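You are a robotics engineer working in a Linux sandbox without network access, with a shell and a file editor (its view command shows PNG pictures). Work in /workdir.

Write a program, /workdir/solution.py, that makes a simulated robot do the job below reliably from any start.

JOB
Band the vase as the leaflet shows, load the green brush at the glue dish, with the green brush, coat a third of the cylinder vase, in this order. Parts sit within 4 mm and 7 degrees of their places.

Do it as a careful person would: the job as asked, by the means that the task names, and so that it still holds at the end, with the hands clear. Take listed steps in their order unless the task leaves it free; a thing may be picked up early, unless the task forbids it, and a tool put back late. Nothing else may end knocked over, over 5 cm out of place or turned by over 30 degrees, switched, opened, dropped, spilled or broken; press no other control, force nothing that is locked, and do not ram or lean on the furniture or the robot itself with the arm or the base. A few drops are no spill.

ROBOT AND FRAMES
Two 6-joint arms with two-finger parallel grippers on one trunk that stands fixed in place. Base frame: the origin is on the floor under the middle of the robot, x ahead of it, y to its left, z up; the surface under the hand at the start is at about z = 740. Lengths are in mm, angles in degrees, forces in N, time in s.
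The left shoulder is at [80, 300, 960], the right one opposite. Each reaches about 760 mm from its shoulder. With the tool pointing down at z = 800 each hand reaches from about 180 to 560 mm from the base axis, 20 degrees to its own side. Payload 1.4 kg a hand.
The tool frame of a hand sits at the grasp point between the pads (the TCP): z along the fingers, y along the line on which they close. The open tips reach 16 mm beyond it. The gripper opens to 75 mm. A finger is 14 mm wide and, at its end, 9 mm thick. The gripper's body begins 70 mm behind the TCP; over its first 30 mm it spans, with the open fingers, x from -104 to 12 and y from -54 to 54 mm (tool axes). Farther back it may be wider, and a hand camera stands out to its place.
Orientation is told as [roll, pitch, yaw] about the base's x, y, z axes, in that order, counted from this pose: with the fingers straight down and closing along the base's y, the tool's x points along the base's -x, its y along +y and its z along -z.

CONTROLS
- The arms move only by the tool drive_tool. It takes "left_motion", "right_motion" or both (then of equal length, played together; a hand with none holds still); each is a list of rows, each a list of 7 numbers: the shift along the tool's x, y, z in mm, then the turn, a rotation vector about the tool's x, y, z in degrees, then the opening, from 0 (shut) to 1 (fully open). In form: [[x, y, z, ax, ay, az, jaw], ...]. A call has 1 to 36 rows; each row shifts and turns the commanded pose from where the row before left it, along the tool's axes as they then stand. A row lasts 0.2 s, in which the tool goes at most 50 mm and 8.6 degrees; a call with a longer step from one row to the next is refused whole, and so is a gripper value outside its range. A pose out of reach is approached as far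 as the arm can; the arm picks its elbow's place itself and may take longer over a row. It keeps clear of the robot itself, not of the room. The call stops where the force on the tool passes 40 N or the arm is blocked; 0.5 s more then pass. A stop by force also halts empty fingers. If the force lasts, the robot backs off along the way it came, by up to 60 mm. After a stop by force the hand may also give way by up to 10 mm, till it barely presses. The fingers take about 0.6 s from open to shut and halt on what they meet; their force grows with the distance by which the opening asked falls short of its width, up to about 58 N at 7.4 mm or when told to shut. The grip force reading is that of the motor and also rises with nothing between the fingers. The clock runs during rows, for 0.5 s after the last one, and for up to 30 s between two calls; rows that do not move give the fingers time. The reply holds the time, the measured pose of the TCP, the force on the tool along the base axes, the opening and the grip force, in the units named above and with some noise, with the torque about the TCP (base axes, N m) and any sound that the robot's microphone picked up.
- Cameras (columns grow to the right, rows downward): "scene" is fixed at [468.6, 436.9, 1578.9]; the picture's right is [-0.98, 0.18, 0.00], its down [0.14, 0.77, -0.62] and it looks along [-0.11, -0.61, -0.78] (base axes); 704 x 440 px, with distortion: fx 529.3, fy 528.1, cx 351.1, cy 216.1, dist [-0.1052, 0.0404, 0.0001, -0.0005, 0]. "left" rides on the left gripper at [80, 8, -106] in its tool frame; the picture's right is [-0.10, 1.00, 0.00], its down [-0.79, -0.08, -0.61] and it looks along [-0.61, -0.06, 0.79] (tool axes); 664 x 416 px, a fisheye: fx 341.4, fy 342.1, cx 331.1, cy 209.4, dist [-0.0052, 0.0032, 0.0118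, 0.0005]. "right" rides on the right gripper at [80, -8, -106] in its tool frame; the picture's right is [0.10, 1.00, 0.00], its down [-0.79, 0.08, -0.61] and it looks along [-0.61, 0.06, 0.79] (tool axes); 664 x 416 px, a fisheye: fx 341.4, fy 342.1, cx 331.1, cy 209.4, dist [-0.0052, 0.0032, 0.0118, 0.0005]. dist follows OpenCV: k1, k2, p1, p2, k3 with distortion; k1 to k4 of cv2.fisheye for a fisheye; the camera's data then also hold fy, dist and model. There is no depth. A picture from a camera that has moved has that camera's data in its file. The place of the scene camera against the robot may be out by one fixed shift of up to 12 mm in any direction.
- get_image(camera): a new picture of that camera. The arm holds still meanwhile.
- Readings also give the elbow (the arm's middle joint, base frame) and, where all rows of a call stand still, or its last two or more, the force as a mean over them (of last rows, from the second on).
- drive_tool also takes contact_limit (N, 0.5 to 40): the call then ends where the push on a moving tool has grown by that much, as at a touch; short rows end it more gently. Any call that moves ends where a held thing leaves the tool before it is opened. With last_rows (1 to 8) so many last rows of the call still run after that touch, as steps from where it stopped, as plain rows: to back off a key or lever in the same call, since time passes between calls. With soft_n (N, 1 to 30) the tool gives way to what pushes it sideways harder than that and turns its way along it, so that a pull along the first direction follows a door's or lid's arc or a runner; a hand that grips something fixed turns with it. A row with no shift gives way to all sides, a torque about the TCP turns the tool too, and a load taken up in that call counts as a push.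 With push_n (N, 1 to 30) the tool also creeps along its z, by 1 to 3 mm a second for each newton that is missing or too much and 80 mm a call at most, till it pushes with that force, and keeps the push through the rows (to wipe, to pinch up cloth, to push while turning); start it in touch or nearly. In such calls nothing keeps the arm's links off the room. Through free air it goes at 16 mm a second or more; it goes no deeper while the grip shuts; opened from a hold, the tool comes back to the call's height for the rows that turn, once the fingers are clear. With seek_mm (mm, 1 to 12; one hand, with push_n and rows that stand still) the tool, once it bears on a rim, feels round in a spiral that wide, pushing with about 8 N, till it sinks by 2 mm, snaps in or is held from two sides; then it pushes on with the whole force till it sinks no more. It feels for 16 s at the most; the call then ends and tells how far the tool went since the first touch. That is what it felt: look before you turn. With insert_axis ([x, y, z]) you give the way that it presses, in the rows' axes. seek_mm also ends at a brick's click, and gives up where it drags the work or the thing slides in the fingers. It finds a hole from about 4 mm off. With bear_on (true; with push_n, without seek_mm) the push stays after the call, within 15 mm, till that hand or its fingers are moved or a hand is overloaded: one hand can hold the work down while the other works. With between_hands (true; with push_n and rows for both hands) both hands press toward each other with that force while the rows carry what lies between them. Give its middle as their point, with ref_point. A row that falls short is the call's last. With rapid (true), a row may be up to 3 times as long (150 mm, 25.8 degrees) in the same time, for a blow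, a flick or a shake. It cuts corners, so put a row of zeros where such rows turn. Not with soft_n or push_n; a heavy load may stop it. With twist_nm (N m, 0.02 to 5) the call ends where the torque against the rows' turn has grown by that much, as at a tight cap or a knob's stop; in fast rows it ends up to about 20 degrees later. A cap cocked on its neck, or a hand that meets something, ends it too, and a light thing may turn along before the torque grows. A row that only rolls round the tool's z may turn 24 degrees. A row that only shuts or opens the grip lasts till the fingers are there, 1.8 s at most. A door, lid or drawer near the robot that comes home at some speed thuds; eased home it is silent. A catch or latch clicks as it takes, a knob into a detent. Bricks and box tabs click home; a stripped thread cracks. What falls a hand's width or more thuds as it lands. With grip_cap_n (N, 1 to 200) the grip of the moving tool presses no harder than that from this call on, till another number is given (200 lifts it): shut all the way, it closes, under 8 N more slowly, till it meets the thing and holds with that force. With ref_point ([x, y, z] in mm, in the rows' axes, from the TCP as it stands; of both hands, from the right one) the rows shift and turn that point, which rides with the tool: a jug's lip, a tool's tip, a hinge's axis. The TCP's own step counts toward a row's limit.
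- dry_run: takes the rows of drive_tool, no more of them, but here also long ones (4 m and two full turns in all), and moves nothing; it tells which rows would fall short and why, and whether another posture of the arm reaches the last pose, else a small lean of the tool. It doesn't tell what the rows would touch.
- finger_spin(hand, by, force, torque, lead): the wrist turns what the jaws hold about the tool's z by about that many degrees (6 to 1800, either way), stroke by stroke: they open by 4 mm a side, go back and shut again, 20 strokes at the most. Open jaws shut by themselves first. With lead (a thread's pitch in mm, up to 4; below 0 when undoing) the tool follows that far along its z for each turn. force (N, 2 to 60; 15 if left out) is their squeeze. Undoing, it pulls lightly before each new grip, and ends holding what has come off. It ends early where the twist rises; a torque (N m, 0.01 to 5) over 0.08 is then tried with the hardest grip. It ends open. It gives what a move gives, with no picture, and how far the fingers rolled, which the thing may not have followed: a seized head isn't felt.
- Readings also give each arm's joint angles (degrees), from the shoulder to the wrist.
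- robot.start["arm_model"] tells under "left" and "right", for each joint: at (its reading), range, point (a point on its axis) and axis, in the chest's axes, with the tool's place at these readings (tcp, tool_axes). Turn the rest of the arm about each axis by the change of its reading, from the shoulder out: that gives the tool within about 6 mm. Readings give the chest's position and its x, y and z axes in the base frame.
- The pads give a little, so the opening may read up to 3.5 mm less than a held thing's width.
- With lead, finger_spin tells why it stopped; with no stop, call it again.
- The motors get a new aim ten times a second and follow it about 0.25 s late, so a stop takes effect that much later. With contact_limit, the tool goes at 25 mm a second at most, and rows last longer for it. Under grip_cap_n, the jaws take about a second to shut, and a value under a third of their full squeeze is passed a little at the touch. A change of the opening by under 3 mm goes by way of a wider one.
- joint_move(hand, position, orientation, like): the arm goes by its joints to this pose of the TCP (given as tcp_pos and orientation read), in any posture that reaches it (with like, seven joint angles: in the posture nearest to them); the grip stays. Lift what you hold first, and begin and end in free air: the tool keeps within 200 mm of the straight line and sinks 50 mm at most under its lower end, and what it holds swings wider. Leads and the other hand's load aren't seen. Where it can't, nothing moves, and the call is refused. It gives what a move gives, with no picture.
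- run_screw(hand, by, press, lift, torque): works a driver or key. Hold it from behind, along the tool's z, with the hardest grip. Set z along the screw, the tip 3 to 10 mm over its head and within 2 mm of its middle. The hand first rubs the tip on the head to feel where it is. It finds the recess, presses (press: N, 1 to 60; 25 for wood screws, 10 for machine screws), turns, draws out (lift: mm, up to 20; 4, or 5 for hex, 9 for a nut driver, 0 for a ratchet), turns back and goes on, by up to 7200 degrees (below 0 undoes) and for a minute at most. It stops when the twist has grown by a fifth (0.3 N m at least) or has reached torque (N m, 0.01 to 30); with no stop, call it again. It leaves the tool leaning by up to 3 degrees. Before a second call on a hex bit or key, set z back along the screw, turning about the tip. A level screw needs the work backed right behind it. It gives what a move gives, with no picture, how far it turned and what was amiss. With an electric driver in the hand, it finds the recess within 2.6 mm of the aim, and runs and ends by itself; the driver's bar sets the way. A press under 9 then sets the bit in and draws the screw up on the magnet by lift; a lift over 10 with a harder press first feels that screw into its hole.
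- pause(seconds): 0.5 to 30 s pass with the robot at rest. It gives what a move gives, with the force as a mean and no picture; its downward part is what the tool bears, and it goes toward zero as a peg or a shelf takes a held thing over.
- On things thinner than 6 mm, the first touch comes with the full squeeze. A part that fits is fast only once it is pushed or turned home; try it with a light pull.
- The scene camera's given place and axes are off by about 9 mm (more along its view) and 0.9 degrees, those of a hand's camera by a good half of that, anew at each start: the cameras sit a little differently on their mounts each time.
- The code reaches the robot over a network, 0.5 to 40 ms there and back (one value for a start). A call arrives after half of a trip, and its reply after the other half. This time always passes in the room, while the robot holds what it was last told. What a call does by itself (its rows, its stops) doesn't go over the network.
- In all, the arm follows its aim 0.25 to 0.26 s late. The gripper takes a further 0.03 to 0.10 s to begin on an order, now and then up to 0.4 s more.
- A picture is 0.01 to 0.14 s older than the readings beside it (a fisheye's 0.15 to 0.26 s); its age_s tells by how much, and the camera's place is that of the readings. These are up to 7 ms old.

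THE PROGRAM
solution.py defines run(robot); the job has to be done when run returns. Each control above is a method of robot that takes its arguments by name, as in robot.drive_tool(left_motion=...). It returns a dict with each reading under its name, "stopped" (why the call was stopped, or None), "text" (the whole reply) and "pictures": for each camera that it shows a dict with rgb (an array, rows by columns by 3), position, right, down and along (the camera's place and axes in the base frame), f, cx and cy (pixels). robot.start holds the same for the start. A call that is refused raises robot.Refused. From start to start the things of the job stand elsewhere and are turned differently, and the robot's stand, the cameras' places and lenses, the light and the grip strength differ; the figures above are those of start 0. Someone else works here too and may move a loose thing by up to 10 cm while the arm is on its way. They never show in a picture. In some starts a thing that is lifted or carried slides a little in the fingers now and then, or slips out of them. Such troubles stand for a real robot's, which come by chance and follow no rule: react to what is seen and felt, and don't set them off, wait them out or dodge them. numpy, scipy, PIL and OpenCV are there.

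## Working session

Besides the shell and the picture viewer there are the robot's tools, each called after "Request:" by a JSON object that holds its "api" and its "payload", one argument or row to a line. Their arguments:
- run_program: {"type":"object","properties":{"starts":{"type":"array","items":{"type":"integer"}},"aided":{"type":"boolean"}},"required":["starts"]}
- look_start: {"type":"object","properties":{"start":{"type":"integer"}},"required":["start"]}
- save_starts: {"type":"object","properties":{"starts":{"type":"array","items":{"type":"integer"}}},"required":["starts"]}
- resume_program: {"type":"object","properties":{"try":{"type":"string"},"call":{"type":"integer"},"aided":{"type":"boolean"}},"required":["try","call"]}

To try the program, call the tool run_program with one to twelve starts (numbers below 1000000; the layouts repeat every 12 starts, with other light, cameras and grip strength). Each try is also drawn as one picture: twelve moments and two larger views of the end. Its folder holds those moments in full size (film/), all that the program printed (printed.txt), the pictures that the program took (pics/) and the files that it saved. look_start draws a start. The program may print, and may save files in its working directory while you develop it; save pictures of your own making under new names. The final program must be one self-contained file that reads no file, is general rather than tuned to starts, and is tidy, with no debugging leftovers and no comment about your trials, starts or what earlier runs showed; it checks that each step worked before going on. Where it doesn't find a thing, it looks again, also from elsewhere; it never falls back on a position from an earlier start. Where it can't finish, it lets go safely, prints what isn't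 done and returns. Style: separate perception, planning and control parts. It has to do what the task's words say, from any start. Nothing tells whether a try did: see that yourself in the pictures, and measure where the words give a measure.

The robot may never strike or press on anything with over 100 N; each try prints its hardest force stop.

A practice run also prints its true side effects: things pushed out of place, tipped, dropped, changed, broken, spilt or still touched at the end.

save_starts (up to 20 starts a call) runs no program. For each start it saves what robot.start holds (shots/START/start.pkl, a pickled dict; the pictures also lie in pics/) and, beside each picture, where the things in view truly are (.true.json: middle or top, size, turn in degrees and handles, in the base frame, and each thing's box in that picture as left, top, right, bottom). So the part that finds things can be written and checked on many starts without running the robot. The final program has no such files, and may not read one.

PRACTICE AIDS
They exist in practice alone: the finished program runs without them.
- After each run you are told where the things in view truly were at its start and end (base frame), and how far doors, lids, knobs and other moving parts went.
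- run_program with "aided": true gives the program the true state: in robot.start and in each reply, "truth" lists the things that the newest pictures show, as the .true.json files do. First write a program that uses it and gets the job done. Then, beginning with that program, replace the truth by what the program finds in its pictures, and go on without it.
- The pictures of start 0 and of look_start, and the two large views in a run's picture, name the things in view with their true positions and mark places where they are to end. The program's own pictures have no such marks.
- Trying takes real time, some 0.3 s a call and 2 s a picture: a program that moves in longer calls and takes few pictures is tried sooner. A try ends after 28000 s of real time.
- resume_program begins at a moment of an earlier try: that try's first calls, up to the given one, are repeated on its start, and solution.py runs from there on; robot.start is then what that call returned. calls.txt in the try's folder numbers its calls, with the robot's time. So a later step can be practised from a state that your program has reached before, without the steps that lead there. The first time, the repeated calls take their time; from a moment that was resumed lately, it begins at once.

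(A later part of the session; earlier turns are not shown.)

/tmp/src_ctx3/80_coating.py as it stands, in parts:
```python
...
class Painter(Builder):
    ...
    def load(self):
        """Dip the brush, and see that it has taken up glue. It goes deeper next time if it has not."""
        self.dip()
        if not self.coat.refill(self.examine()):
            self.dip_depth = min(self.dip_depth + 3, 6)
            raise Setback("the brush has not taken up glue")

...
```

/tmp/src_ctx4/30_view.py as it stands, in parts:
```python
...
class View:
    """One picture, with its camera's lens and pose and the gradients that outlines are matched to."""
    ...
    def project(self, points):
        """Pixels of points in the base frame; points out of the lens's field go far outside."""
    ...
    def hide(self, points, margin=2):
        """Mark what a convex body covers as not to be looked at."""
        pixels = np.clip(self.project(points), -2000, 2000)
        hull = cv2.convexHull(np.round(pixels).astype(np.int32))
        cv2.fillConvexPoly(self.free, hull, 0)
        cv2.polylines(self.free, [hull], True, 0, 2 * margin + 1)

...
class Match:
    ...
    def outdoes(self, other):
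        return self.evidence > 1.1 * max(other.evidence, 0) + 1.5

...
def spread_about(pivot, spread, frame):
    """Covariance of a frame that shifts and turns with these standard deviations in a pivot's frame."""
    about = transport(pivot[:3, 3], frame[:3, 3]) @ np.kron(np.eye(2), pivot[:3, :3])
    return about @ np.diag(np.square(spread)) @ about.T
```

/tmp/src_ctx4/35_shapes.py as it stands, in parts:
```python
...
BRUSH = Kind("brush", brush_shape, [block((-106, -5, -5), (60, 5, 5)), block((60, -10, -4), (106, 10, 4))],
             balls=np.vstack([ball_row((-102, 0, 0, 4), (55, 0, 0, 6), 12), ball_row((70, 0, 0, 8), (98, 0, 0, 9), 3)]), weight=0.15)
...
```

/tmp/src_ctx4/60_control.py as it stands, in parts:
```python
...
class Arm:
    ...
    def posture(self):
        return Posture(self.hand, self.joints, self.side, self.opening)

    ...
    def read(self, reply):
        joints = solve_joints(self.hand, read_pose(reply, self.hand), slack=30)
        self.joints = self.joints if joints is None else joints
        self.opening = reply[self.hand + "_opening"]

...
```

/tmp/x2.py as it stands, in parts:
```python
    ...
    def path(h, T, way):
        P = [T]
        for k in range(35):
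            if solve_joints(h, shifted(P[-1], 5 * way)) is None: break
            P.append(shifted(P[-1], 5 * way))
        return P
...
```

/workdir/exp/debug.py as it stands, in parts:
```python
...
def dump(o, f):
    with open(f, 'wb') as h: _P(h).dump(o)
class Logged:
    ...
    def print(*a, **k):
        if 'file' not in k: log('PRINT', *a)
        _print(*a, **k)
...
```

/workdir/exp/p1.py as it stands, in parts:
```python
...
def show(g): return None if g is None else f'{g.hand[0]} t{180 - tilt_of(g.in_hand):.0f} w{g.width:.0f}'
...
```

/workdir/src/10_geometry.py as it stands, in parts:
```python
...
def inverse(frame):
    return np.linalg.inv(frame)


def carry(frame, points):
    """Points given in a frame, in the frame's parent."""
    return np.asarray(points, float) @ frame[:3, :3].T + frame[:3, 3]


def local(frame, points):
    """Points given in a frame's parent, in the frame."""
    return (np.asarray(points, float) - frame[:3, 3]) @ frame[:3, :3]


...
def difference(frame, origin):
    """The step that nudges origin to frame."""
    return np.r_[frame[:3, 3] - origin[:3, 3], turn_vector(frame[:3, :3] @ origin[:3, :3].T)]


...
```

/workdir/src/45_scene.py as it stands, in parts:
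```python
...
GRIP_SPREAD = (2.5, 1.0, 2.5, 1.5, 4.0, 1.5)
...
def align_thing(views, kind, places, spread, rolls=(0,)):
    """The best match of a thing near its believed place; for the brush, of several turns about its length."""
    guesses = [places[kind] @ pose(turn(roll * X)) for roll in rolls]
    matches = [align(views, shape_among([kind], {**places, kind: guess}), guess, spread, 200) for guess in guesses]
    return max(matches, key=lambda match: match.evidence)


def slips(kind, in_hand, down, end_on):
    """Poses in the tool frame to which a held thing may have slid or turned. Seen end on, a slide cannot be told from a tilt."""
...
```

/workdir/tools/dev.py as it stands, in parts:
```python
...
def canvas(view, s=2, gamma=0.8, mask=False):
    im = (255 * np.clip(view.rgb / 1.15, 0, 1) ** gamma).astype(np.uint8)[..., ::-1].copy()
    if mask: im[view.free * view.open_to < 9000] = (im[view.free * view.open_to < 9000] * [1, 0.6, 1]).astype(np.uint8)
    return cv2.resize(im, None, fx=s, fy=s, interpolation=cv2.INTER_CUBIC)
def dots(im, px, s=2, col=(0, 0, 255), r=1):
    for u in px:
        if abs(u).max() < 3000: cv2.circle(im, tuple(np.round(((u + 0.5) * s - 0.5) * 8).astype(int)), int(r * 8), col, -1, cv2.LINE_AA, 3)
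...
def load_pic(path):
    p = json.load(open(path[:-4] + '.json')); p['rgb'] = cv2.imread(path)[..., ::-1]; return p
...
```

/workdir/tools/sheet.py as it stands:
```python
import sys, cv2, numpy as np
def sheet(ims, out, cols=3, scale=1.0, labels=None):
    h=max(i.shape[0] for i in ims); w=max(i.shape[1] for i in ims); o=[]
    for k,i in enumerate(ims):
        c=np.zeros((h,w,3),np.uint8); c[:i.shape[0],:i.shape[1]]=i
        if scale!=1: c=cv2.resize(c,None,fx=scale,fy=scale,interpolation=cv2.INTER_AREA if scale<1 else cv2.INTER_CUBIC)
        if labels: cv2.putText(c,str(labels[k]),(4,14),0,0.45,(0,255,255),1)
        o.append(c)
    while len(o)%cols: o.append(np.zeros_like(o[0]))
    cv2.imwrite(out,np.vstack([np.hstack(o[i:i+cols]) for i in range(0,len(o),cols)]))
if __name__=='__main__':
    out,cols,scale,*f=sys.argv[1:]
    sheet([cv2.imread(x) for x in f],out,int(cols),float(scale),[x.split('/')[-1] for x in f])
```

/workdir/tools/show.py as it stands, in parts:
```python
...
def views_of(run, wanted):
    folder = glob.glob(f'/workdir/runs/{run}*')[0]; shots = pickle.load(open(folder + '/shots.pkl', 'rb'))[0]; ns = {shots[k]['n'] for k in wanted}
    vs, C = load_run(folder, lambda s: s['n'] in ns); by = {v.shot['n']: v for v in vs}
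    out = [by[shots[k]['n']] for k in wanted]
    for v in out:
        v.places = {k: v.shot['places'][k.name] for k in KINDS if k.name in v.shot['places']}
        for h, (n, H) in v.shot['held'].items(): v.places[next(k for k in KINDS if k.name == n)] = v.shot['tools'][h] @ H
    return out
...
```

View /tmp/a.png

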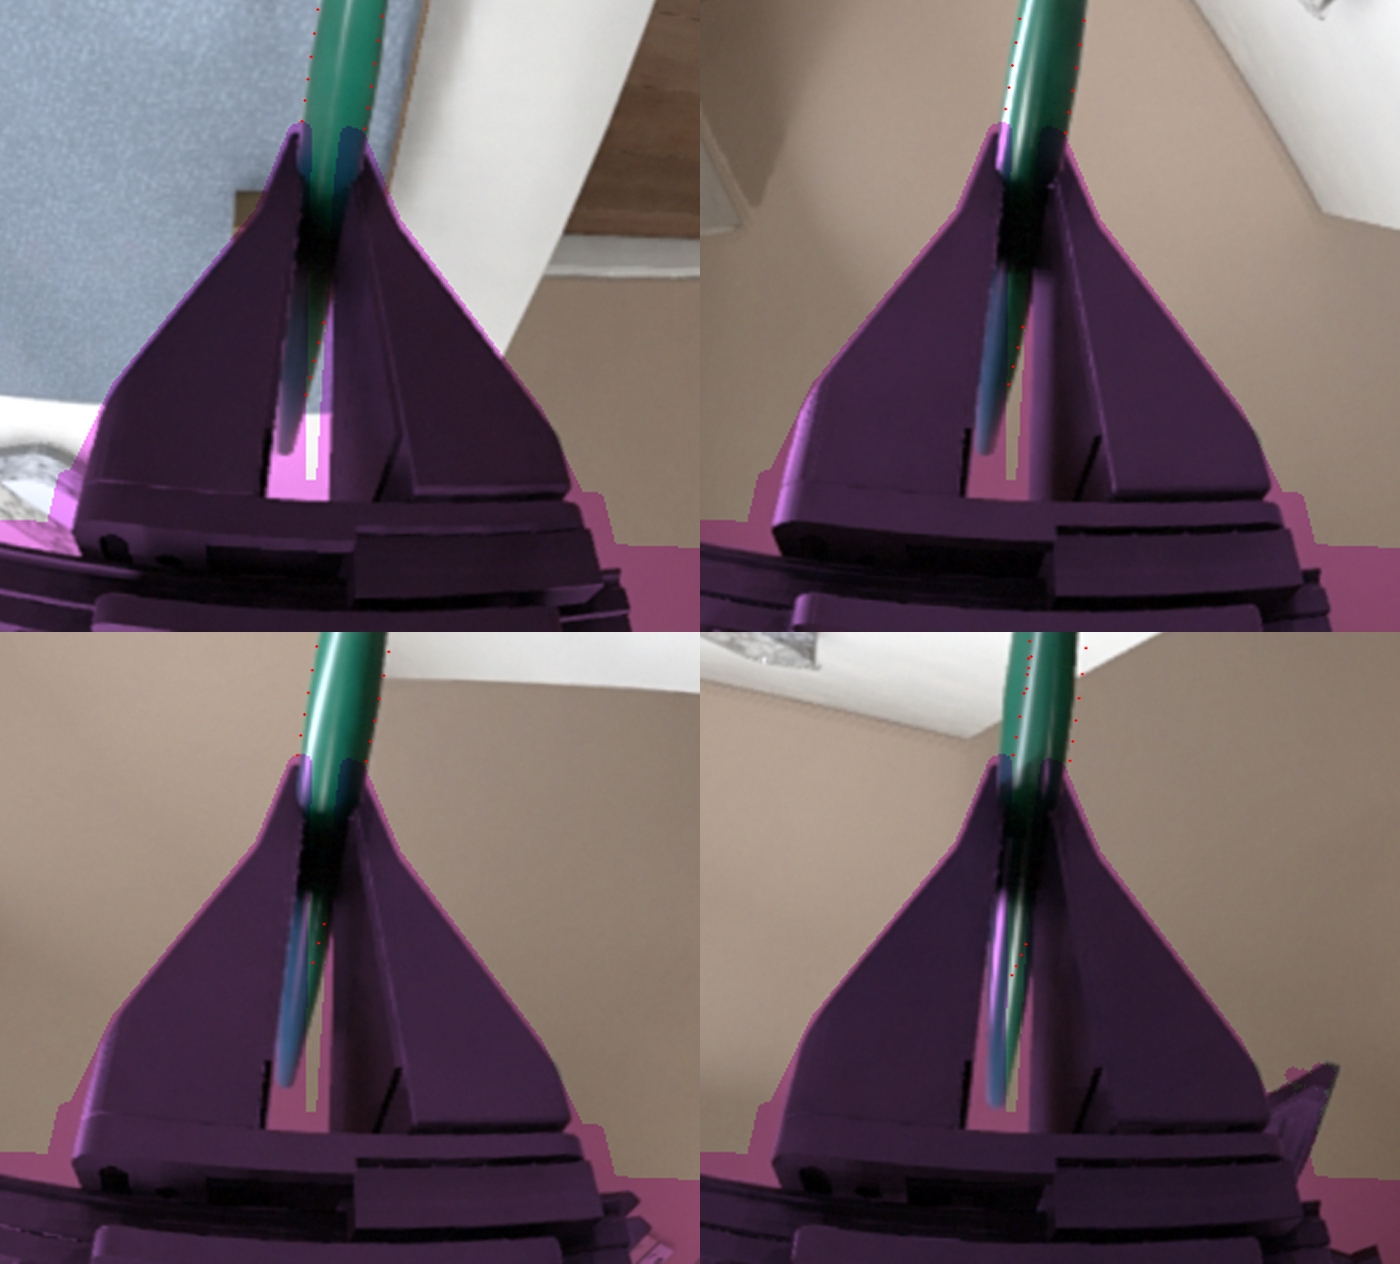

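```bash
cd /workdir; cat > /tmp/t1.py <<'EOF'
exec(open('/workdir/tools/show.py').read().split("if __name__")[0])
tiles=[]
for run,n in (('040_start100',57),('040_start104',58),('040_start97',83),('040_start99',50)):
    v=views_of(run,[n])[0]
    s=4
    im=canvas(v,s,gamma=0.5)
    T=v.shot['tools'][v.cam]; op=v.posture.opening
    for side in (-1,1):
        for rec,col in ((0,(0,0,255)),(2,(0,255,0)),(4,(255,255,0))):
            P=np.array([(7.5,side*(op/2+rec),z) for z in range(-64,15,4)])
            dots(im,v.project(carry(T,P)),s,col,1.2)
        P=np.array([(x,side*op/2,z) for x,z in np.linspace((-16.4,1.6),(-62,-68),20)])
        dots(im,v.project(carry(T,P)),s,(255,0,255),1.2)
    u=v.project(carry(T,np.array([0,0,-25.])))
    c=int(u[0]*s)
    tiles.append(im[560:1500,c-220:c+220]); print(op)
cv2.imwrite('/tmp/a.png',np.hstack(tiles))
EOF
OMP_NUM_THREADS=1 python /tmp/t1.py
```

```text
8.4
7.7
8.9
10.2
```

View /tmp/a.png

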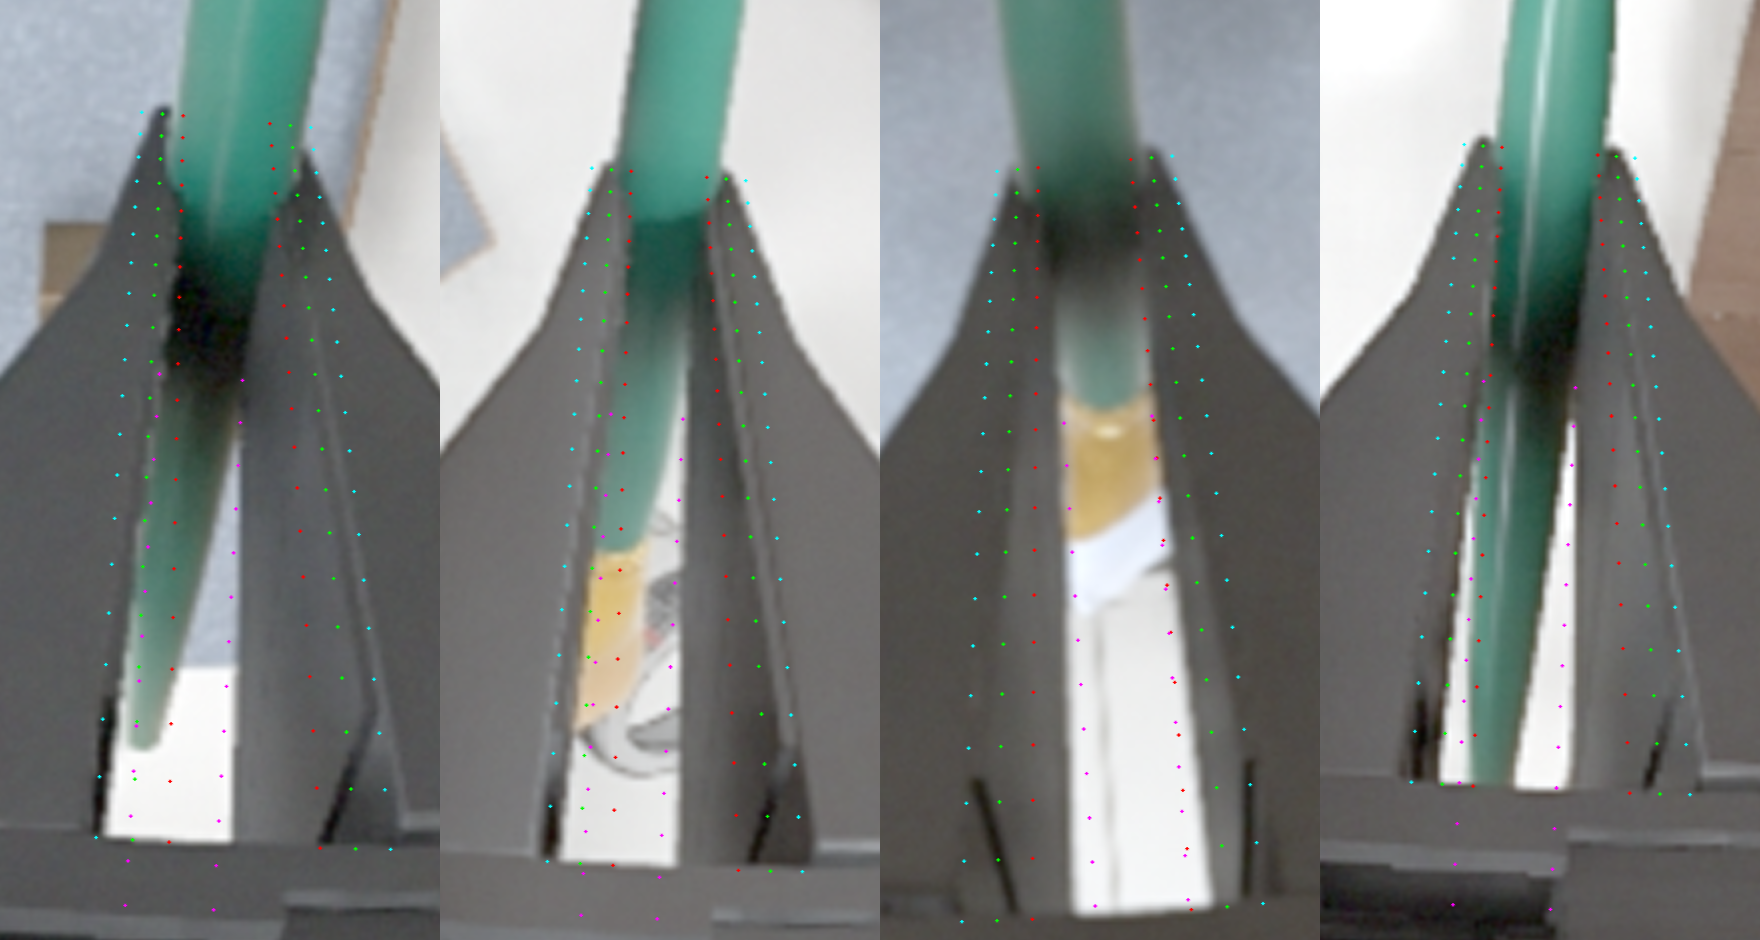

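```bash
cd /workdir; cat > /tmp/t2.py <<'EOF'
exec(open('/workdir/tools/show.py').read().split("if __name__")[0])
import glob
data=[]
for folder in sorted(glob.glob('/workdir/runs/040_*')+glob.glob('/workdir/runs/038_*')):
    shots=pickle.load(open(folder+'/shots.pkl','rb'))[0]
    ks=[k for k,s in enumerate(shots) if s['cam'] in s['held'] and s['held'][s['cam']][0]=='brush' and abs(s['held'][s['cam']][1][2,0])<0.9]
    run=os.path.basename(folder); vs=views_of(run,ks); last=-9
    for k,v in zip(ks,vs):
        H=v.shot['held'][v.cam][1]
        held_between = all(v.cam in shots[j]['held'] for j in range(max(last,0),k)) and last>=0
        if not held_between: first=H
        last=k
        data.append(dict(run=run,k=k,file=v.file,pose=v.pose,tool=v.shot['tools'][v.cam],cam=v.cam,op=v.posture.opening,H=H,first=first,places={a.name:b for a,b in v.places.items()},open_to=v.open_to.astype(np.float16)))
pickle.dump(data,open('/tmp/cross.pkl','wb')); print(len(data))
EOF
OMP_NUM_THREADS=1 python /tmp/t2.py
cat > /tmp/t3.py <<'EOF'
exec(open('/workdir/tools/dev.py').read())
data=pickle.load(open('/tmp/cross.pkl','rb'))
old_hulls=gripper_hulls
def new_hulls(hand, opening):
    tip = [(7.5, 0, 15.5), (7.5, 2.2, 14.5), (-4, 0, 15.5), (-16.4, 0, 1.6)]
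    waist = [(7.5, 1.5, -12.7), (7.5, 6.8, -12.7), (-25.5, 0.7, -12.7)]
    root = [(7.5, 22.5, -50.5), (7.5, 26, -68), (7.5, 4.5, -68), (-62, 3.5, -68), (-62, 26, -68)]
    hulls = [(np.array(piece) + opening / 2 * Y) * [1, side, 1] for piece in (tip + waist, waist + root) for side in (-1, 1)]
    return hulls+old_hulls(hand,opening)[4:]
def view_for(d,hulls):
    v=View(load_pic(d['file'])); v.pose=d['pose']; v.open_to=d['open_to'].astype(np.float32)
    for h in hulls(d['cam'],d['op']): v.hide(carry(d['tool'],h))
    return v
def fit(v,d,H,spread=GRIP_SPREAD):
    P=d['tool']@H
    return align_thing([v],BRUSH,{BRUSH:P},spread_about(d['tool'],spread,P))
def dev(d,m,ref):
    H=inverse(d['tool'])@m.pose; M=H@inverse(ref); r=difference(H,ref)[3:]
    along=ref[:3,0]
    return f"{M[0,3]:5.1f} {M[1,3]:4.1f} {M[2,3]:5.1f} piv{r[1]:5.0f} roll{r@along:4.0f}"
if __name__=='__main__':
  for d in data[int(sys.argv[1])::2]:
    line=f"{d['run'][2:]:11s} {d['k']:3d} st{local(d['first'],np.zeros(3))[0]:4.0f} {'F' if d['first'][0,0]>0 else 'B'} "
    for hulls in (old_hulls,new_hulls):
        v=view_for(d,hulls); m=fit(v,d,d['first'])
        r=max((fit(v,d,s) for s in slips(BRUSH,d['first'],-d['tool'][2,:3],False)),key=lambda m:m.evidence)
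        line+=f"| {m.support:.2f}/{m.seen:3d} {dev(d,m,d['first'])} "+(f"R {r.support:.2f}/{r.seen:3d} {dev(d,r,d['first'])} " if r.outdoes(m) and m.support<=0.6 else ' '*43)
    print(line,flush=True)
EOF
(OMP_NUM_THREADS=1 python /tmp/t3.py 0 > /tmp/o0 & OMP_NUM_THREADS=1 python /tmp/t3.py 1 > /tmp/o1; wait); sort -k1,1 -k2,2n /tmp/o0 /tmp/o1 | sed 's/  \+|/ |/g; s/ *$//' | cut -c1-200
```

```text
157
0_start100   51 st -31 F | 0.79/ 28  -0.6 -0.2  -1.7 piv   -1 roll   0 | 0.76/ 31  -0.4 -0.2  -1.2 piv   -0 roll   0
0_start100   52 st -31 F | 0.79/ 28  -0.4 -0.7  -2.9 piv   -1 roll   1 | 0.79/ 32  -0.8 -0.9  -3.7 piv   -2 roll   1
0_start100   57 st  -2 F | 0.61/ 38  -1.1  0.1  -1.0 piv   -3 roll   1 | 0.64/ 43  -0.8  0.4   0.4 piv   -1 roll   2
0_start100   58 st  -2 F | 0.38/ 38   0.8 -0.3  -2.2 piv    2 roll   0 | 0.41/ 42   0.7 -0.5  -3.1 piv    1 roll   0
0_start100   59 st  -2 F | 0.53/ 36   0.5 -0.5  -3.0 piv    0 roll   0 | 0.55/ 43   0.3 -0.4  -2.4 piv    0 roll   0
0_start100   60 st  -2 F | 0.49/ 39   0.5  0.2  -1.7 piv   -3 roll   0 | 0.58/ 49   0.5  0.2  -2.2 piv   -3 roll   0
0_start100   68 st -17 F | 0.71/ 34  -0.7 -0.5  -0.8 piv   -0 roll   0 | 0.71/ 38  -0.6 -0.6  -0.6 piv    0 roll   0
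0_start100   69 st -17 F | 0.68/ 34  -0.4 -1.3  -1.1 piv    0 roll   1 | 0.69/ 39  -0.5 -1.3  -1.2 piv    0 roll   1
0_start100   74 st  -0 F | 0.55/ 34  -0.6 -0.9  -1.3 piv   -2 roll  -0 | 0.54/ 40   0.3 -0.7  -0.7 piv    0 roll  -0
0_start100   75 st  -0 F | 0.58/ 35  -1.2 -1.3  -0.8 piv   -3 roll  -0 | 0.55/ 40  -0.6 -1.0   0.1 piv   -1 roll  -0
0_start100   77 st  -0 F | 0.54/ 35  -1.4 -1.3  -1.1 piv   -5 roll  -0 | 0.57/ 40   1.0 -0.9  -0.7 piv    1 roll   0
0_start100   82 st  -1 F | 0.56/ 35   0.1 -0.6  -0.7 piv   -1 roll  -0 | 0.59/ 39   0.0 -0.6  -0.6 piv   -1 roll  -0
0_start100   83 st  -1 F | 0.62/ 35  -1.5 -1.1   0.1 piv   -4 roll  -0 | 0.63/ 39  -1.5 -1.1  -0.5 piv   -4 roll  -0
0_start101   60 st  34 B | 0.90/ 34   0.4 -0.1  -1.8 piv    1 roll   0 | 0.88/ 38   0.3 -0.2  -1.7 piv    1 roll   1
0_start101   61 st  34 B | 0.85/ 34   0.8  0.3  -2.3 piv    1 roll   0 | 0.84/ 37   0.7  0.3  -2.2 piv    1 roll   1
0_start101  125 st  33 B | 0.63/ 36  -0.3  1.2  -1.9 piv    0 roll   0 | 0.56/ 42  -0.2  1.3  -2.0 piv   -0 roll  -0
0_start101  126 st  33 B | 0.90/ 33   2.9  0.0  -6.4 piv    3 roll   0 | 0.86/ 37   2.9  0.1  -6.4 piv    3 roll  -0
0_start102   54 st  -2 F | 0.62/ 40  -0.6 -0.4  -1.5 piv   -1 roll  -0 | 0.61/ 45  -0.3 -0.1  -0.3 piv    0 roll  -0
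0_start102   55 st  -2 F | 0.58/ 41  -0.9 -0.5  -0.1 piv   -1 roll   0 | 0.57/ 45  -0.8 -0.3   0.8 piv   -0 roll  -0
0_start102  111 st   1 F | 0.64/ 41   0.8 -0.2  -3.8 piv   -0 roll  -0 | 0.66/ 45   0.8 -0.0  -3.1 piv    0 roll  -0
0_start102  112 st   1 F | 0.60/ 39   0.3 -0.4  -2.7 piv   -0 roll  -0 | 0.60/ 43   0.3 -0.4  -2.5 piv   -0 roll  -0
0_start102  140 st  -0 F | 0.60/ 40   0.4 -0.2  -1.8 piv   -1 roll  -1 | 0.57/ 44   0.4 -0.2  -1.7 piv   -1 roll  -0
0_start102  141 st  -0 F | 0.53/ 38   2.8  0.1   0.5 piv   -1 roll  -1 | 0.50/ 40   3.0  0.2   0.6 piv   -1 roll  -1
0_start103   46 st  23 F | 0.76/ 45  -0.8  0.2  -0.3 piv    1 roll   0 | 0.76/ 48  -0.8  0.2  -0.2 piv    1 roll   0
0_start103   47 st  23 F | 0.66/ 45  -0.6  0.0  -0.5 piv    2 roll  -0 | 0.66/ 48  -0.6  0.0  -0.5 piv    2 roll  -0
0_start103  112 st  -0 F | 0.63/ 41   0.2 -0.5  -3.1 piv   -1 roll  -0 | 0.64/ 43   0.0 -0.3  -2.1 piv   -1 roll  -0
0_start103  113 st  -0 F | 0.66/ 38   0.1 -0.7  -3.0 piv   -1 roll   0 | 0.64/ 43   0.2 -0.5  -2.4 piv   -1 roll  -0
0_start103  141 st  23 F | 0.68/ 48  -0.7  0.1   0.2 piv   -0 roll  -0 | 0.65/ 51  -0.0 -0.1  -1.3 piv   -1 roll  -0
0_start103  142 st  23 F | 0.68/ 48  -1.2  0.0   1.4 piv   -1 roll  -0 | 0.64/ 53  -1.0 -0.0   0.6 piv   -2 roll   0
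0_start104   55 st -16 B | 0.86/ 40   3.6 -0.4  -6.1 piv    9 roll  -0 | 0.71/ 51   3.8 -0.6  -9.3 piv    4 roll  -0
0_start104   56 st -16 B | 0.61/ 44  -0.7  0.7   3.1 piv    1 roll   0 | 0.49/ 52   1.2  0.0  -2.2 piv    2 roll  -0 R 0.88/ 48  -1.2 -0.1   0.5 piv   23 roll   0
0_start104   58 st -16 B | 0.64/ 47   0.5  0.3  -0.7 piv   -0 roll   0 | 0.64/ 52   0.2  0.3  -0.8 piv    1 roll   0
0_start104   59 st -16 B | 0.74/ 43   3.6 -1.2  -8.2 piv    5 roll  -1 | 0.62/ 51   3.4 -1.1  -6.1 piv    7 roll  -0
0_start104   64 st  10 B | 0.74/ 32   0.8 -0.4  -3.0 piv    5 roll  -0 | 0.70/ 35   1.0 -0.1  -2.2 piv    6 roll  -0
0_start104   65 st  10 B | 0.85/ 33   1.7 -0.2  -1.5 piv    8 roll   0 | 0.79/ 36   0.2 -0.5  -4.2 piv    5 roll  -0
0_start104   72 st  -1 F | 0.50/ 40  -1.0 -0.1  -0.6 piv   -1 roll  -0 R 0.58/ 41   1.0 -2.3  -1.8 piv    0 roll -29 | 0.49/ 44  -0.4  0.1   0.0 piv    0 roll  -0 R 0.57/ 44   1.1 -2.2  -1.5 piv    1 
0_start104   73 st  -1 F | 0.45/ 43  -0.9  0.1   0.5 piv   -0 roll  -0 R 0.57/ 41  -4.2 -1.2  -2.7 piv   -9 roll  -0 | 0.47/ 44  -1.0  0.1   0.5 piv   -0 roll  -0 R 0.58/ 43  -4.2 -1.2  -2.7 piv   -9 
0_start104  155 st   9 B | 0.68/ 37   4.1  0.3  -4.4 piv    1 roll   0 | 0.62/ 48   1.7  0.2  -1.5 piv    1 roll   0
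0_start104  156 st   9 B | 0.74/ 40   2.3 -0.5  -1.6 piv    1 roll  -0 | 0.73/ 52   2.8 -0.5  -2.0 piv    1 roll  -0
0_start105   46 st  -2 F | 0.59/ 40  -1.0 -0.5  -0.7 piv   -0 roll  -0 | 0.59/ 44  -1.1 -0.3  -0.2 piv   -0 roll  -0
0_start105   47 st  -2 F | 0.46/ 40  -1.2 -1.2  -1.3 piv   -1 roll   0 | 0.43/ 43  -1.1 -1.0   0.3 piv   -0 roll  -0 R 0.50/ 42   0.7  0.3  -0.6 piv    2 roll  15
0_start105  147 st   2 F | 0.55/ 40  -0.0 -0.4  -1.7 piv    1 roll   0 | 0.57/ 45  -0.0 -0.4  -1.7 piv    1 roll   0
0_start105  148 st   2 F | 0.58/ 40   0.6 -0.5  -1.1 piv    1 roll  -0 | 0.58/ 45   0.5 -0.4  -1.0 piv    1 roll  -0
0_start106   53 st   9 B | 0.71/ 44   1.2 -0.4  -1.9 piv    1 roll   0 | 0.71/ 50   1.4 -0.4  -1.9 piv    0 roll  -0
0_start106   54 st   9 B | 0.63/ 44  -0.8 -0.1   0.7 piv    0 roll   0 | 0.64/ 50  -1.2  0.0   0.7 piv    0 roll  -0
0_start106   92 st  -1 F | 0.53/ 36  -0.1  0.0  -0.9 piv    2 roll  -0 | 0.49/ 40  -0.1 -0.0  -1.6 piv    1 roll  -0 R 0.56/ 40   0.6 -1.1  -4.3 piv    0 roll -16
0_start106   93 st  -1 F | 0.51/ 37   0.2 -0.1  -2.0 piv    1 roll   0 R 0.63/ 35   1.2 -0.3  -8.3 piv   -1 roll  -0 | 0.48/ 41   0.2 -0.2  -2.0 piv    1 roll   0 R 0.57/ 41   0.4  0.1  -6.6 piv   -2 
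0_start106  151 st  25 F | 0.50/ 50  -0.8  0.0  -0.8 piv   -1 roll   0 | 0.48/ 54  -0.7  0.1  -1.1 piv   -1 roll  -0
0_start106  152 st  25 F | 0.67/ 48  -0.3 -0.1  -2.7 piv   -3 roll   1 | 0.66/ 52  -0.2 -0.1  -2.9 piv   -3 roll   0
0_start107   60 st  22 F | 0.81/ 41  -0.8 -0.1   2.1 piv   -2 roll   0 | 0.81/ 42  -0.8 -0.1   2.1 piv   -2 roll   0
0_start107   61 st  22 F | 0.77/ 41  -0.7 -0.3   0.9 piv   -3 roll   0 | 0.77/ 41  -0.6 -0.3   0.9 piv   -3 roll   0
0_start107  109 st  11 B | 0.77/ 30   1.3 -0.0  -3.0 piv    6 roll   0 | 0.66/ 36   1.6 -0.3  -3.2 piv    5 roll   0
0_start107  110 st  11 B | 0.86/ 31   0.6 -0.7  -1.5 piv    4 roll  -0 | 0.77/ 42   0.9 -0.9  -1.4 piv    3 roll  -0
0_start96    51 st  -2 F | 0.59/ 44  -0.7 -0.1   0.2 piv   -0 roll   0 | 0.60/ 46  -0.7 -0.1   0.3 piv   -0 roll   0
0_start96    52 st  -2 F | 0.71/ 42  -0.1  0.0  -0.8 piv   -0 roll  -0 | 0.71/ 45  -0.1  0.0  -0.8 piv   -0 roll  -0
0_start96   166 st   2 F | 0.60/ 45   0.7 -0.4  -2.6 piv   -0 roll  -0 | 0.63/ 48   0.7 -0.3  -2.6 piv   -0 roll  -0
0_start96   167 st   2 F | 0.55/ 45   0.1 -0.0  -0.6 piv   -1 roll  -0 | 0.57/ 49   0.2 -0.0  -0.7 piv   -1 roll  -0
0_start97    62 st  -1 F | 0.62/ 45  -2.4 -0.1   1.6 piv   -0 roll  -0 | 0.63/ 46  -2.4 -0.2   1.5 piv   -0 roll  -0
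0_start97    63 st  -1 F | 0.48/ 49   0.2  0.0   2.5 piv  -12 roll  -0 R 0.60/ 46  -0.3 -0.2   0.7 piv  -15 roll  -0 | 0.61/ 50  -0.1 -0.3   0.1 piv  -15 roll  -0
0_start97    83 st  11 B | 0.68/ 35   0.8 -0.1  -1.4 piv    1 roll  -0 | 0.69/ 36   0.7 -0.1  -1.5 piv    1 roll   0
0_start97    84 st  11 B | 0.69/ 34   1.1 -0.3  -0.4 piv    0 roll   0 | 0.66/ 35   1.3 -0.4  -0.5 piv    0 roll   0
0_start97    89 st  13 F | 0.58/ 49   0.8  0.2  -3.2 piv    0 roll  -0 | 0.60/ 50   0.6  0.3  -2.9 piv    0 roll   0
0_start97    90 st  13 F | 0.49/ 48  -0.4  0.1  -1.0 piv    0 roll   0 | 0.52/ 52  -0.4  0.1  -0.9 piv    0 roll   0
0_start97   100 st  14 B | 0.74/ 36   0.4 -0.0  -1.8 piv    6 roll   0 | 0.67/ 40   0.3  0.0  -2.0 piv    5 roll  -0
0_start97   101 st  14 B | 0.64/ 37   0.9 -0.4  -2.0 piv    7 roll  -0 | 0.62/ 39   1.0 -0.2  -1.6 piv    7 roll  -1
0_start97   106 st  12 F | 0.55/ 50  -0.5  0.1   0.4 piv   -1 roll   1 | 0.55/ 52  -0.5  0.1   0.4 piv   -1 roll   1
0_start97   107 st  12 F | 0.53/ 51   0.3  0.2  -1.3 piv   -1 roll   1 R 0.60/ 50  -0.7  3.6   1.4 piv   -2 roll  14 | 0.55/ 52   0.4  0.1  -1.6 piv   -1 roll   1 R 0.62/ 52  -0.8  3.6   1.6 piv   -2 
0_start97   146 st  -3 F | 0.63/ 46   0.6 -0.5   1.9 piv    0 roll   0 | 0.64/ 47   0.6 -0.5   1.8 piv    0 roll   0
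0_start97   147 st  -3 F | 0.61/ 45  -0.4 -0.4   4.0 piv   -0 roll  -0 | 0.63/ 47  -0.5 -0.4   4.1 piv   -0 roll  -0
0_start97   192 st  10 B | 0.48/ 35  -0.4 -0.8  -1.9 piv    0 roll  -1 R 0.81/ 37  -2.1 -0.3  -2.6 piv   16 roll  -0 | 0.47/ 37  -0.7 -0.9  -0.8 piv    0 roll  -0 R 0.81/ 37  -2.1 -0.3  -2.6 piv   16 
0_start97   193 st  10 B | 0.57/ 34  -0.5 -0.1  -0.5 piv   -2 roll   0 R 0.69/ 38  17.7 -0.4 -10.4 piv    2 roll   0 | 0.57/ 36  -0.4 -0.2  -0.3 piv   -2 roll   1 R 0.67/ 38  17.0 -0.4 -10.4 piv    2 
0_start97   198 st  -3 F | 0.53/ 40  -0.2  0.0  -0.2 piv    0 roll  -1 | 0.57/ 44  -0.0  0.0  -0.4 piv    0 roll  -1
0_start97   199 st  -3 F | 0.49/ 40  -0.9 -0.5   1.2 piv   -0 roll  -1 R 0.55/ 40   1.8 -1.2  -3.6 piv    1 roll -14 | 0.49/ 41  -0.5 -0.4   0.4 piv    0 roll  -1 R 0.56/ 41   1.9 -1.1  -3.8 piv    1 
0_start97   226 st  -1 F | 0.59/ 44  -0.6  0.0  -0.8 piv   -0 roll  -0 | 0.60/ 45  -0.5  0.0  -0.9 piv   -0 roll  -0
0_start97   227 st  -1 F | 0.58/ 44   0.6  0.4  -2.2 piv    0 roll  -1 | 0.54/ 47   0.3  0.4  -1.6 piv    0 roll  -0
0_start98    53 st  -2 F | 0.70/ 43  -0.7 -0.3   2.1 piv   -1 roll   0 | 0.67/ 49  -0.9 -0.2   2.7 piv   -1 roll   0
0_start98    54 st  -2 F | 0.42/ 42   0.1 -1.1  -1.4 piv   -2 roll   0 | 0.45/ 45   0.2 -0.9  -0.0 piv   -0 roll   0
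0_start98   145 st  -2 F | 0.53/ 43  -1.5 -1.2  -0.5 piv   -5 roll  -0 | 0.46/ 45  -0.1 -0.9   0.5 piv    0 roll  -0
0_start98   146 st  -2 F | 0.67/ 43  -1.0 -0.4   1.2 piv   -1 roll   0 | 0.67/ 48  -1.1 -0.4   1.5 piv   -0 roll   0
0_start99    50 st   9 F | 0.75/ 48  -0.4  0.0   0.2 piv    2 roll   0 | 0.74/ 53  -0.8  0.1   1.2 piv    3 roll   0
0_start99    51 st   9 F | 0.52/ 48   0.1 -0.5  -1.4 piv    0 roll   0 | 0.51/ 50   0.2 -0.5  -1.5 piv    0 roll   0
0_start99    96 st  -2 F | 0.47/ 42   1.3 -0.9  -0.2 piv    2 roll   0 R 0.54/ 44   1.9  6.5   1.6 piv    1 roll  45 | 0.48/ 47   1.1 -0.9  -1.4 piv   -1 roll   0 R 0.56/ 49   1.4  6.7   1.2 piv   -1 
0_start99    97 st  -2 F | 0.52/ 42   0.1 -1.1   3.6 piv   -3 roll   1 R 0.65/ 47   1.7  6.4   7.4 piv    4 roll  44 | 0.53/ 52   0.1 -1.0   3.6 piv   -3 roll   1 R 0.66/ 51  -0.2  4.4   5.5 piv   -3 
8_start84    49 st   4 F | 0.61/ 38   0.1 -0.1  -0.6 piv   -2 roll  -0 | 0.59/ 43   0.1  0.1   0.6 piv   -1 roll  -0
8_start84    50 st   4 F | 0.70/ 38   0.1  0.3  -0.1 piv   -1 roll  -0 | 0.67/ 45   0.0  0.4   0.7 piv   -1 roll  -0
8_start84    53 st   4 F | 0.62/ 40   0.2 -0.3  -0.1 piv   -1 roll  -0 | 0.59/ 44   0.2 -0.1   0.7 piv   -1 roll  -0
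8_start84   173 st  -2 F | 0.62/ 39   0.7 -0.1  -3.2 piv   -1 roll  -0 | 0.64/ 44   0.7 -0.1  -3.0 piv   -1 roll  -0
8_start84   174 st  -2 F | 0.59/ 39   0.9  0.2  -3.9 piv   -2 roll  -0 | 0.60/ 46   0.7  0.5  -2.4 piv   -1 roll  -1
8_start85    52 st  -2 F | 0.56/ 40  -1.2 -0.3   0.5 piv   -1 roll   0 | 0.56/ 43  -1.3 -0.2   0.7 piv   -1 roll   0
8_start85    53 st  -2 F | 0.56/ 40  -1.8 -0.6  -0.1 piv   -2 roll   0 | 0.57/ 43  -2.0 -0.1   1.9 piv   -1 roll   0
8_start85    69 st   0 F | 0.59/ 41  -0.4  0.9  -3.5 piv   -1 roll   0 | 0.57/ 45  -0.1  1.2  -2.9 piv   -0 roll   0
8_start85    70 st   0 F | 0.66/ 41  -0.1  1.1  -3.2 piv   -0 roll   0 | 0.62/ 46  -0.1  1.1  -3.2 piv   -0 roll   0
8_start85   157 st  -0 F | 0.57/ 38   0.2  0.7  -3.1 piv   -1 roll   1 | 0.58/ 44  -0.3  0.8  -2.3 piv   -1 roll   1
8_start85   158 st  -0 F | 0.60/ 40  -0.7  0.3  -0.8 piv   -1 roll  -0 | 0.66/ 41   1.3  0.1  -3.2 piv   -1 roll   1
8_start86    49 st  -1 F | 0.70/ 41  -0.6 -0.2   0.9 piv   -1 roll   0 | 0.72/ 42  -0.5 -0.2   0.9 piv   -1 roll   0
8_start86    50 st  -1 F | 0.59/ 42  -0.7 -0.6   1.1 piv   -1 roll   0 | 0.62/ 43  -0.6 -0.6  -0.4 piv   -2 roll   0
8_start86   126 st  10 B | 0.79/ 35   2.0 -0.1  -2.5 piv    0 roll   0 | 0.77/ 49   1.7 -0.2  -2.3 piv    0 roll   0
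8_start86   127 st  10 B | 0.79/ 36   0.8 -0.1  -1.4 piv    0 roll   0 | 0.79/ 51   0.7 -0.1  -1.3 piv    0 roll   0
8_start86   142 st  10 B | 0.78/ 32  -0.2  0.5  -0.5 piv    1 roll   0 | 0.75/ 43  -0.6  0.3  -0.6 piv    2 roll   1
8_start86   143 st  10 B | 0.85/ 31   1.5  0.6  -3.8 piv    5 roll   0 | 0.73/ 41   1.1  0.4  -3.8 piv    5 roll   0
8_start86   145 st  10 B | 0.58/ 34  -0.5  0.7   1.8 piv   -3 roll   1 R 0.62/ 39  -9.4  0.8   0.1 piv    2 roll   0 | 0.62/ 42  -0.6  1.0   1.5 piv   -3 roll   0
8_start86   147 st  10 B | 0.81/ 32   2.1  0.7  -1.5 piv    7 roll   0 | 0.75/ 39  -0.2  0.4  -4.7 piv    4 roll   0
8_start86   152 st  -1 B | 0.74/ 35   1.0 -0.9   1.3 piv    2 roll   0 | 0.74/ 46   0.5 -0.9  -0.1 piv    0 roll  -0
8_start86   153 st  -1 B | 0.55/ 35   0.0 -0.7  -0.7 piv    1 roll  -0 R 0.94/ 37  -1.9 -0.4   3.3 piv   18 roll   0 | 0.58/ 45   0.2 -0.6  -0.2 piv    1 roll  -0 R 0.84/ 47  -0.9 -1.1  -1.6 piv   10 
8_start86   155 st  -1 B | 0.70/ 35  -1.1 -0.4   0.8 piv    3 roll   0 | 0.65/ 43  -0.5 -0.5  -0.5 piv   -0 roll   0
8_start86   158 st  -1 B | 0.37/ 32  -0.2  0.3  -0.2 piv   -0 roll   0 R 0.81/ 34 -21.3  0.5  -1.1 piv   -6 roll  -0 | 0.34/ 35  -0.2  0.3  -0.2 piv   -1 roll   0 R 0.79/ 42 -21.0  0.7   0.2 piv   -5 
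8_start86   160 st  -1 B | 0.44/ 31  -0.1 -0.2   0.1 piv   -0 roll  -0 R 0.80/ 40 -21.9 -0.6   1.0 piv   -5 roll  -0 | 0.38/ 43  -0.4 -0.3   0.2 piv   -1 roll   0 R 0.78/ 44 -21.9 -0.4   1.1 piv   -5 
8_start86   168 st  10 B | 0.63/ 41   0.5 -0.2  -1.8 piv    1 roll   0 | 0.65/ 50   2.3 -0.3  -1.6 piv   -2 roll   0
8_start86   169 st  10 B | 0.59/ 38   1.1 -0.2  -1.9 piv    3 roll   0 R 0.72/ 41  -1.6 -0.1   2.8 piv   16 roll   1 | 0.49/ 46   2.9  0.1  -2.6 piv   -0 roll   1 R 0.71/ 45  -2.6 -0.1   2.7 piv   17 
8_start86   186 st  -0 F | 0.65/ 39  -0.0 -0.3  -2.2 piv   -3 roll   0 | 0.65/ 42  -0.0 -0.3  -2.6 piv   -3 roll   0
8_start86   187 st  -0 F | 0.48/ 36   0.3 -0.1  -0.1 piv   -2 roll   0 R 0.63/ 38  -0.4 -3.0   1.4 piv   -4 roll -31 | 0.50/ 43  -0.2 -0.2   0.9 piv   -2 roll   0 R 0.60/ 42  -1.9 -1.3  -2.4 piv  -20 
8_start87    50 st   7 F | 0.75/ 44  -0.3  0.4  -0.2 piv    2 roll  -0 | 0.77/ 46  -0.2  0.4  -0.4 piv    2 roll  -0
8_start87    51 st   7 F | 0.56/ 42   0.0  0.6  -1.6 piv    3 roll  -0 | 0.56/ 45   0.0  0.5  -1.6 piv    3 roll  -0
8_start87   132 st  22 F | 0.63/ 47   0.2 -0.0  -0.2 piv   -0 roll   0 | 0.62/ 48  -0.5 -0.1   1.2 piv    1 roll   0
8_start87   133 st  22 F | 0.65/ 49  -0.7  0.5   2.4 piv   -2 roll   0 | 0.64/ 50  -0.7  0.5   2.4 piv   -2 roll   0
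8_start88    55 st -34 F | 0.76/ 33   0.0  0.1  -1.3 piv    1 roll   0 | 0.72/ 36  -0.2  0.1  -1.6 piv   -0 roll   0
8_start88    56 st -34 F | 0.78/ 34   0.5 -0.5  -2.7 piv    1 roll   0 | 0.75/ 37  -0.1 -0.7  -3.6 piv   -1 roll   0
8_start88    61 st  -3 F | 0.52/ 39   1.0 -0.2  -0.3 piv    4 roll  -0 | 0.51/ 43   0.2 -0.6  -1.9 piv    0 roll  -0 R 0.59/ 42  -0.7 -1.3  -0.0 piv   -1 roll -14
8_start88    62 st  -3 F | 0.51/ 39   2.6 -0.9  -2.5 piv    5 roll   0 | 0.54/ 42   2.7 -0.9  -1.5 piv    6 roll   0
8_start88    64 st  -3 F | 0.44/ 39   0.8 -0.3  -3.9 piv    1 roll   1 | 0.45/ 45   1.0 -0.0  -4.2 piv    1 roll   1
8_start88    71 st   0 F | 0.45/ 37   0.3  0.1  -2.4 piv    1 roll  -0 R 0.54/ 38   7.8  0.1  -8.0 piv    0 roll  -1 | 0.45/ 45  -0.5  1.0   2.0 piv   -2 roll  -0 R 0.52/ 44   5.0  2.2  -1.8 piv   -1 
8_start88    72 st   0 F | 0.68/ 36   6.9  0.5  -6.2 piv   -0 roll  -1 | 0.64/ 42   6.8  0.5  -6.4 piv   -0 roll  -1
8_start89    58 st  33 B | 0.90/ 34   1.1 -0.0  -1.3 piv    1 roll   0 | 0.90/ 38   1.0 -0.0  -1.3 piv    1 roll  -0
8_start89    59 st  33 B | 0.88/ 33   0.7  0.5  -1.2 piv    1 roll   0 | 0.87/ 39   0.6  0.4  -1.1 piv    1 roll   0
8_start89   130 st   0 F | 0.29/ 37  -0.0 -0.2  -0.9 piv   -1 roll  -0 R 0.46/ 38  -2.0  0.6  -2.0 piv   -5 roll  32 | 0.36/ 40   0.4 -0.2  -1.1 piv   -0 roll  -0 R 0.47/ 44  -2.1  0.6  -2.0 piv   -6 
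8_start89   131 st   0 F | 0.34/ 36  -0.4  0.4  -0.5 piv   -1 roll   0 R 0.52/ 39   3.3  1.9  -2.2 piv    2 roll  44 | 0.36/ 42  -0.7  0.5  -0.6 piv   -2 roll   0 R 0.58/ 42   2.9  1.8  -3.0 piv    1 
8_start89   141 st  32 B | 0.90/ 31   0.5 -0.0  -1.8 piv    1 roll  -0 | 0.86/ 37   0.7 -0.0  -1.9 piv    0 roll  -1
8_start89   142 st  32 B | 0.89/ 33  -1.0  0.5  -0.1 piv   -0 roll   0 | 0.88/ 39  -0.9  0.6  -0.1 piv   -0 roll  -0
8_start90    50 st  -2 F | 0.55/ 46  -0.1 -0.2  -0.9 piv   -0 roll   0 | 0.55/ 46  -0.1 -0.2  -0.9 piv   -0 roll   0
8_start90    51 st  -2 F | 0.63/ 46   0.2 -0.3  -1.1 piv   -0 roll   0 | 0.63/ 46   0.3 -0.3  -1.2 piv   -0 roll   0
8_start90    94 st  -0 F | 0.61/ 41   0.6  0.1  -3.8 piv   -1 roll  -0 | 0.62/ 41   0.6  0.1  -3.9 piv   -1 roll   0
8_start90    95 st  -0 F | 0.69/ 40   0.6  0.2  -3.7 piv   -1 roll   0 | 0.67/ 41   0.4  0.1  -4.0 piv   -1 roll   0
8_start90   118 st   1 F | 0.58/ 47   0.6 -0.2  -5.5 piv   -2 roll  -0 | 0.58/ 46   0.7 -0.2  -5.7 piv   -2 roll  -0
8_start90   119 st   1 F | 0.44/ 47   0.6 -1.2  -4.1 piv   -1 roll   0 R 0.53/ 45   1.6 -1.2  -6.2 piv   -2 roll   0 | 0.48/ 47   1.2 -1.2  -5.0 piv   -1 roll   0
8_start91    48 st  24 F | 0.77/ 46  -0.5  0.3   0.0 piv    2 roll   0 | 0.73/ 53   0.3  0.1  -1.7 piv    0 roll   0
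8_start91    49 st  24 F | 0.64/ 47  -0.3 -0.0  -0.1 piv    1 roll  -0 | 0.61/ 54   0.6 -0.1  -1.9 piv    0 roll  -0
8_start91   122 st  23 F | 0.46/ 47  -0.1 -0.4   0.2 piv    0 roll  -0 | 0.46/ 52  -0.1 -0.8   0.2 piv    0 roll   0
8_start91   123 st  23 F | 0.63/ 50  -1.0 -0.1   2.7 piv    0 roll  -0 | 0.64/ 55  -1.0 -0.0   2.8 piv    1 roll  -0
8_start92    57 st -20 B | 0.64/ 51   7.0 -0.5  -4.5 piv   -0 roll  -0 | 0.62/ 58   6.8 -0.5  -4.5 piv   -0 roll  -0
8_start92    58 st -20 B | 0.36/ 51  -2.0  0.1  -0.9 piv    1 roll  -0 R 0.76/ 55   1.3 -0.1  -2.9 piv   25 roll   0 | 0.41/ 60  -2.5  0.2  -1.4 piv    1 roll  -0 R 0.75/ 59  -7.6 -0.2  -1.7 piv    3 
8_start92   147 st -19 B | 0.78/ 46  -0.5 -0.3  -0.1 piv    0 roll  -0 | 0.77/ 54  -0.4 -0.2  -0.0 piv    0 roll  -1
8_start92   148 st -19 B | 0.69/ 45  -0.4  0.4  -0.6 piv    1 roll   0 | 0.67/ 54  -0.3  0.4  -0.3 piv    0 roll  -0
8_start93    52 st  -2 F | 0.53/ 38  -0.1 -0.1  -0.3 piv   -0 roll  -0 R 0.59/ 40  -0.6 -1.1   0.8 piv   -0 roll -15 | 0.55/ 41  -0.8  0.2   0.9 piv   -0 roll  -0
8_start93    53 st  -2 F | 0.59/ 39  -0.5 -0.0   0.6 piv   -0 roll  -0 | 0.59/ 43  -0.6 -0.0   0.7 piv   -0 roll  -0
8_start93    81 st  -0 F | 0.49/ 40  -3.1 -0.8  -0.0 piv   -6 roll  -0 | 0.38/ 43  -1.0 -0.4   0.3 piv   -2 roll  -0 R 0.45/ 45  -0.1 -2.2   0.9 piv   -1 roll -30
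8_start93    82 st  -0 F | 0.46/ 42  -3.5 -0.6   4.5 piv   -3 roll   0 R 0.55/ 41  -1.6  0.6   3.2 piv   -1 roll  15 | 0.47/ 46  -3.4 -0.3   6.0 piv   -2 roll   0 R 0.53/ 47  -4.1 -0.3   7.1 piv   -2 
8_start93    85 st  -0 F | 0.42/ 39   0.0 -0.9   0.5 piv   -0 roll  -0 R 0.50/ 41  -1.4  0.2   3.0 piv   -1 roll  16 | 0.35/ 45  -0.1 -0.1   0.9 piv   -0 roll  -0 R 0.51/ 42  -1.3  0.2   2.8 piv   -1 
8_start93   112 st   1 F | 0.51/ 43   0.4  0.2  -1.3 piv    1 roll  -0 | 0.56/ 45   0.2  0.1  -1.6 piv    0 roll   0
8_start93   113 st   1 F | 0.52/ 39   1.6 -0.9  -2.8 piv    0 roll  -0 | 0.52/ 40   1.6 -0.9  -2.7 piv    1 roll  -0
8_start94    59 st   8 B | 0.77/ 42   1.3 -0.3  -1.5 piv   -0 roll   0 | 0.78/ 49   1.2 -0.3  -1.5 piv   -0 roll   0
8_start94    60 st   8 B | 0.72/ 46  -2.5  0.5   2.8 piv   -1 roll  -0 | 0.75/ 52  -2.6  0.5   2.7 piv   -1 roll  -0
8_start94   144 st   7 B | 0.63/ 40  -0.3  1.1  -0.8 piv    0 roll   0 | 0.65/ 52  -0.4  1.0  -0.8 piv    0 roll   1
8_start94   145 st   7 B | 0.66/ 41   3.6  0.1  -5.0 piv    1 roll   1 | 0.69/ 48   4.3  0.0  -5.8 piv    1 roll   1
8_start95    64 st  13 F | 0.40/ 43   0.1 -0.6  -2.9 piv   -3 roll  -0 R 0.58/ 44   4.0  8.5  -0.5 piv    5 roll  43 | 0.41/ 49  -0.6 -0.6  -2.4 piv   -5 roll  -0 R 0.57/ 50   0.0  8.2  -1.3 piv    2 
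8_start95    65 st  13 F | 0.51/ 43   0.1 -1.0  -1.8 piv   -7 roll   0 R 0.64/ 45   3.5  8.5   3.6 piv    5 roll  43 | 0.55/ 46  -0.1 -1.0  -1.9 piv   -8 roll   0 R 0.65/ 50   2.6  8.1   2.3 piv    1 
8_start95   129 st   9 F | 0.55/ 45   0.8 -0.7  -2.5 piv   -2 roll  -0 | 0.56/ 50   0.6 -0.2   0.1 piv    0 roll  -0
8_start95   130 st   9 F | 0.71/ 44   1.1  0.3  -1.3 piv   -1 roll  -0 | 0.70/ 50   1.1  0.5  -0.4 piv    0 roll  -0
```

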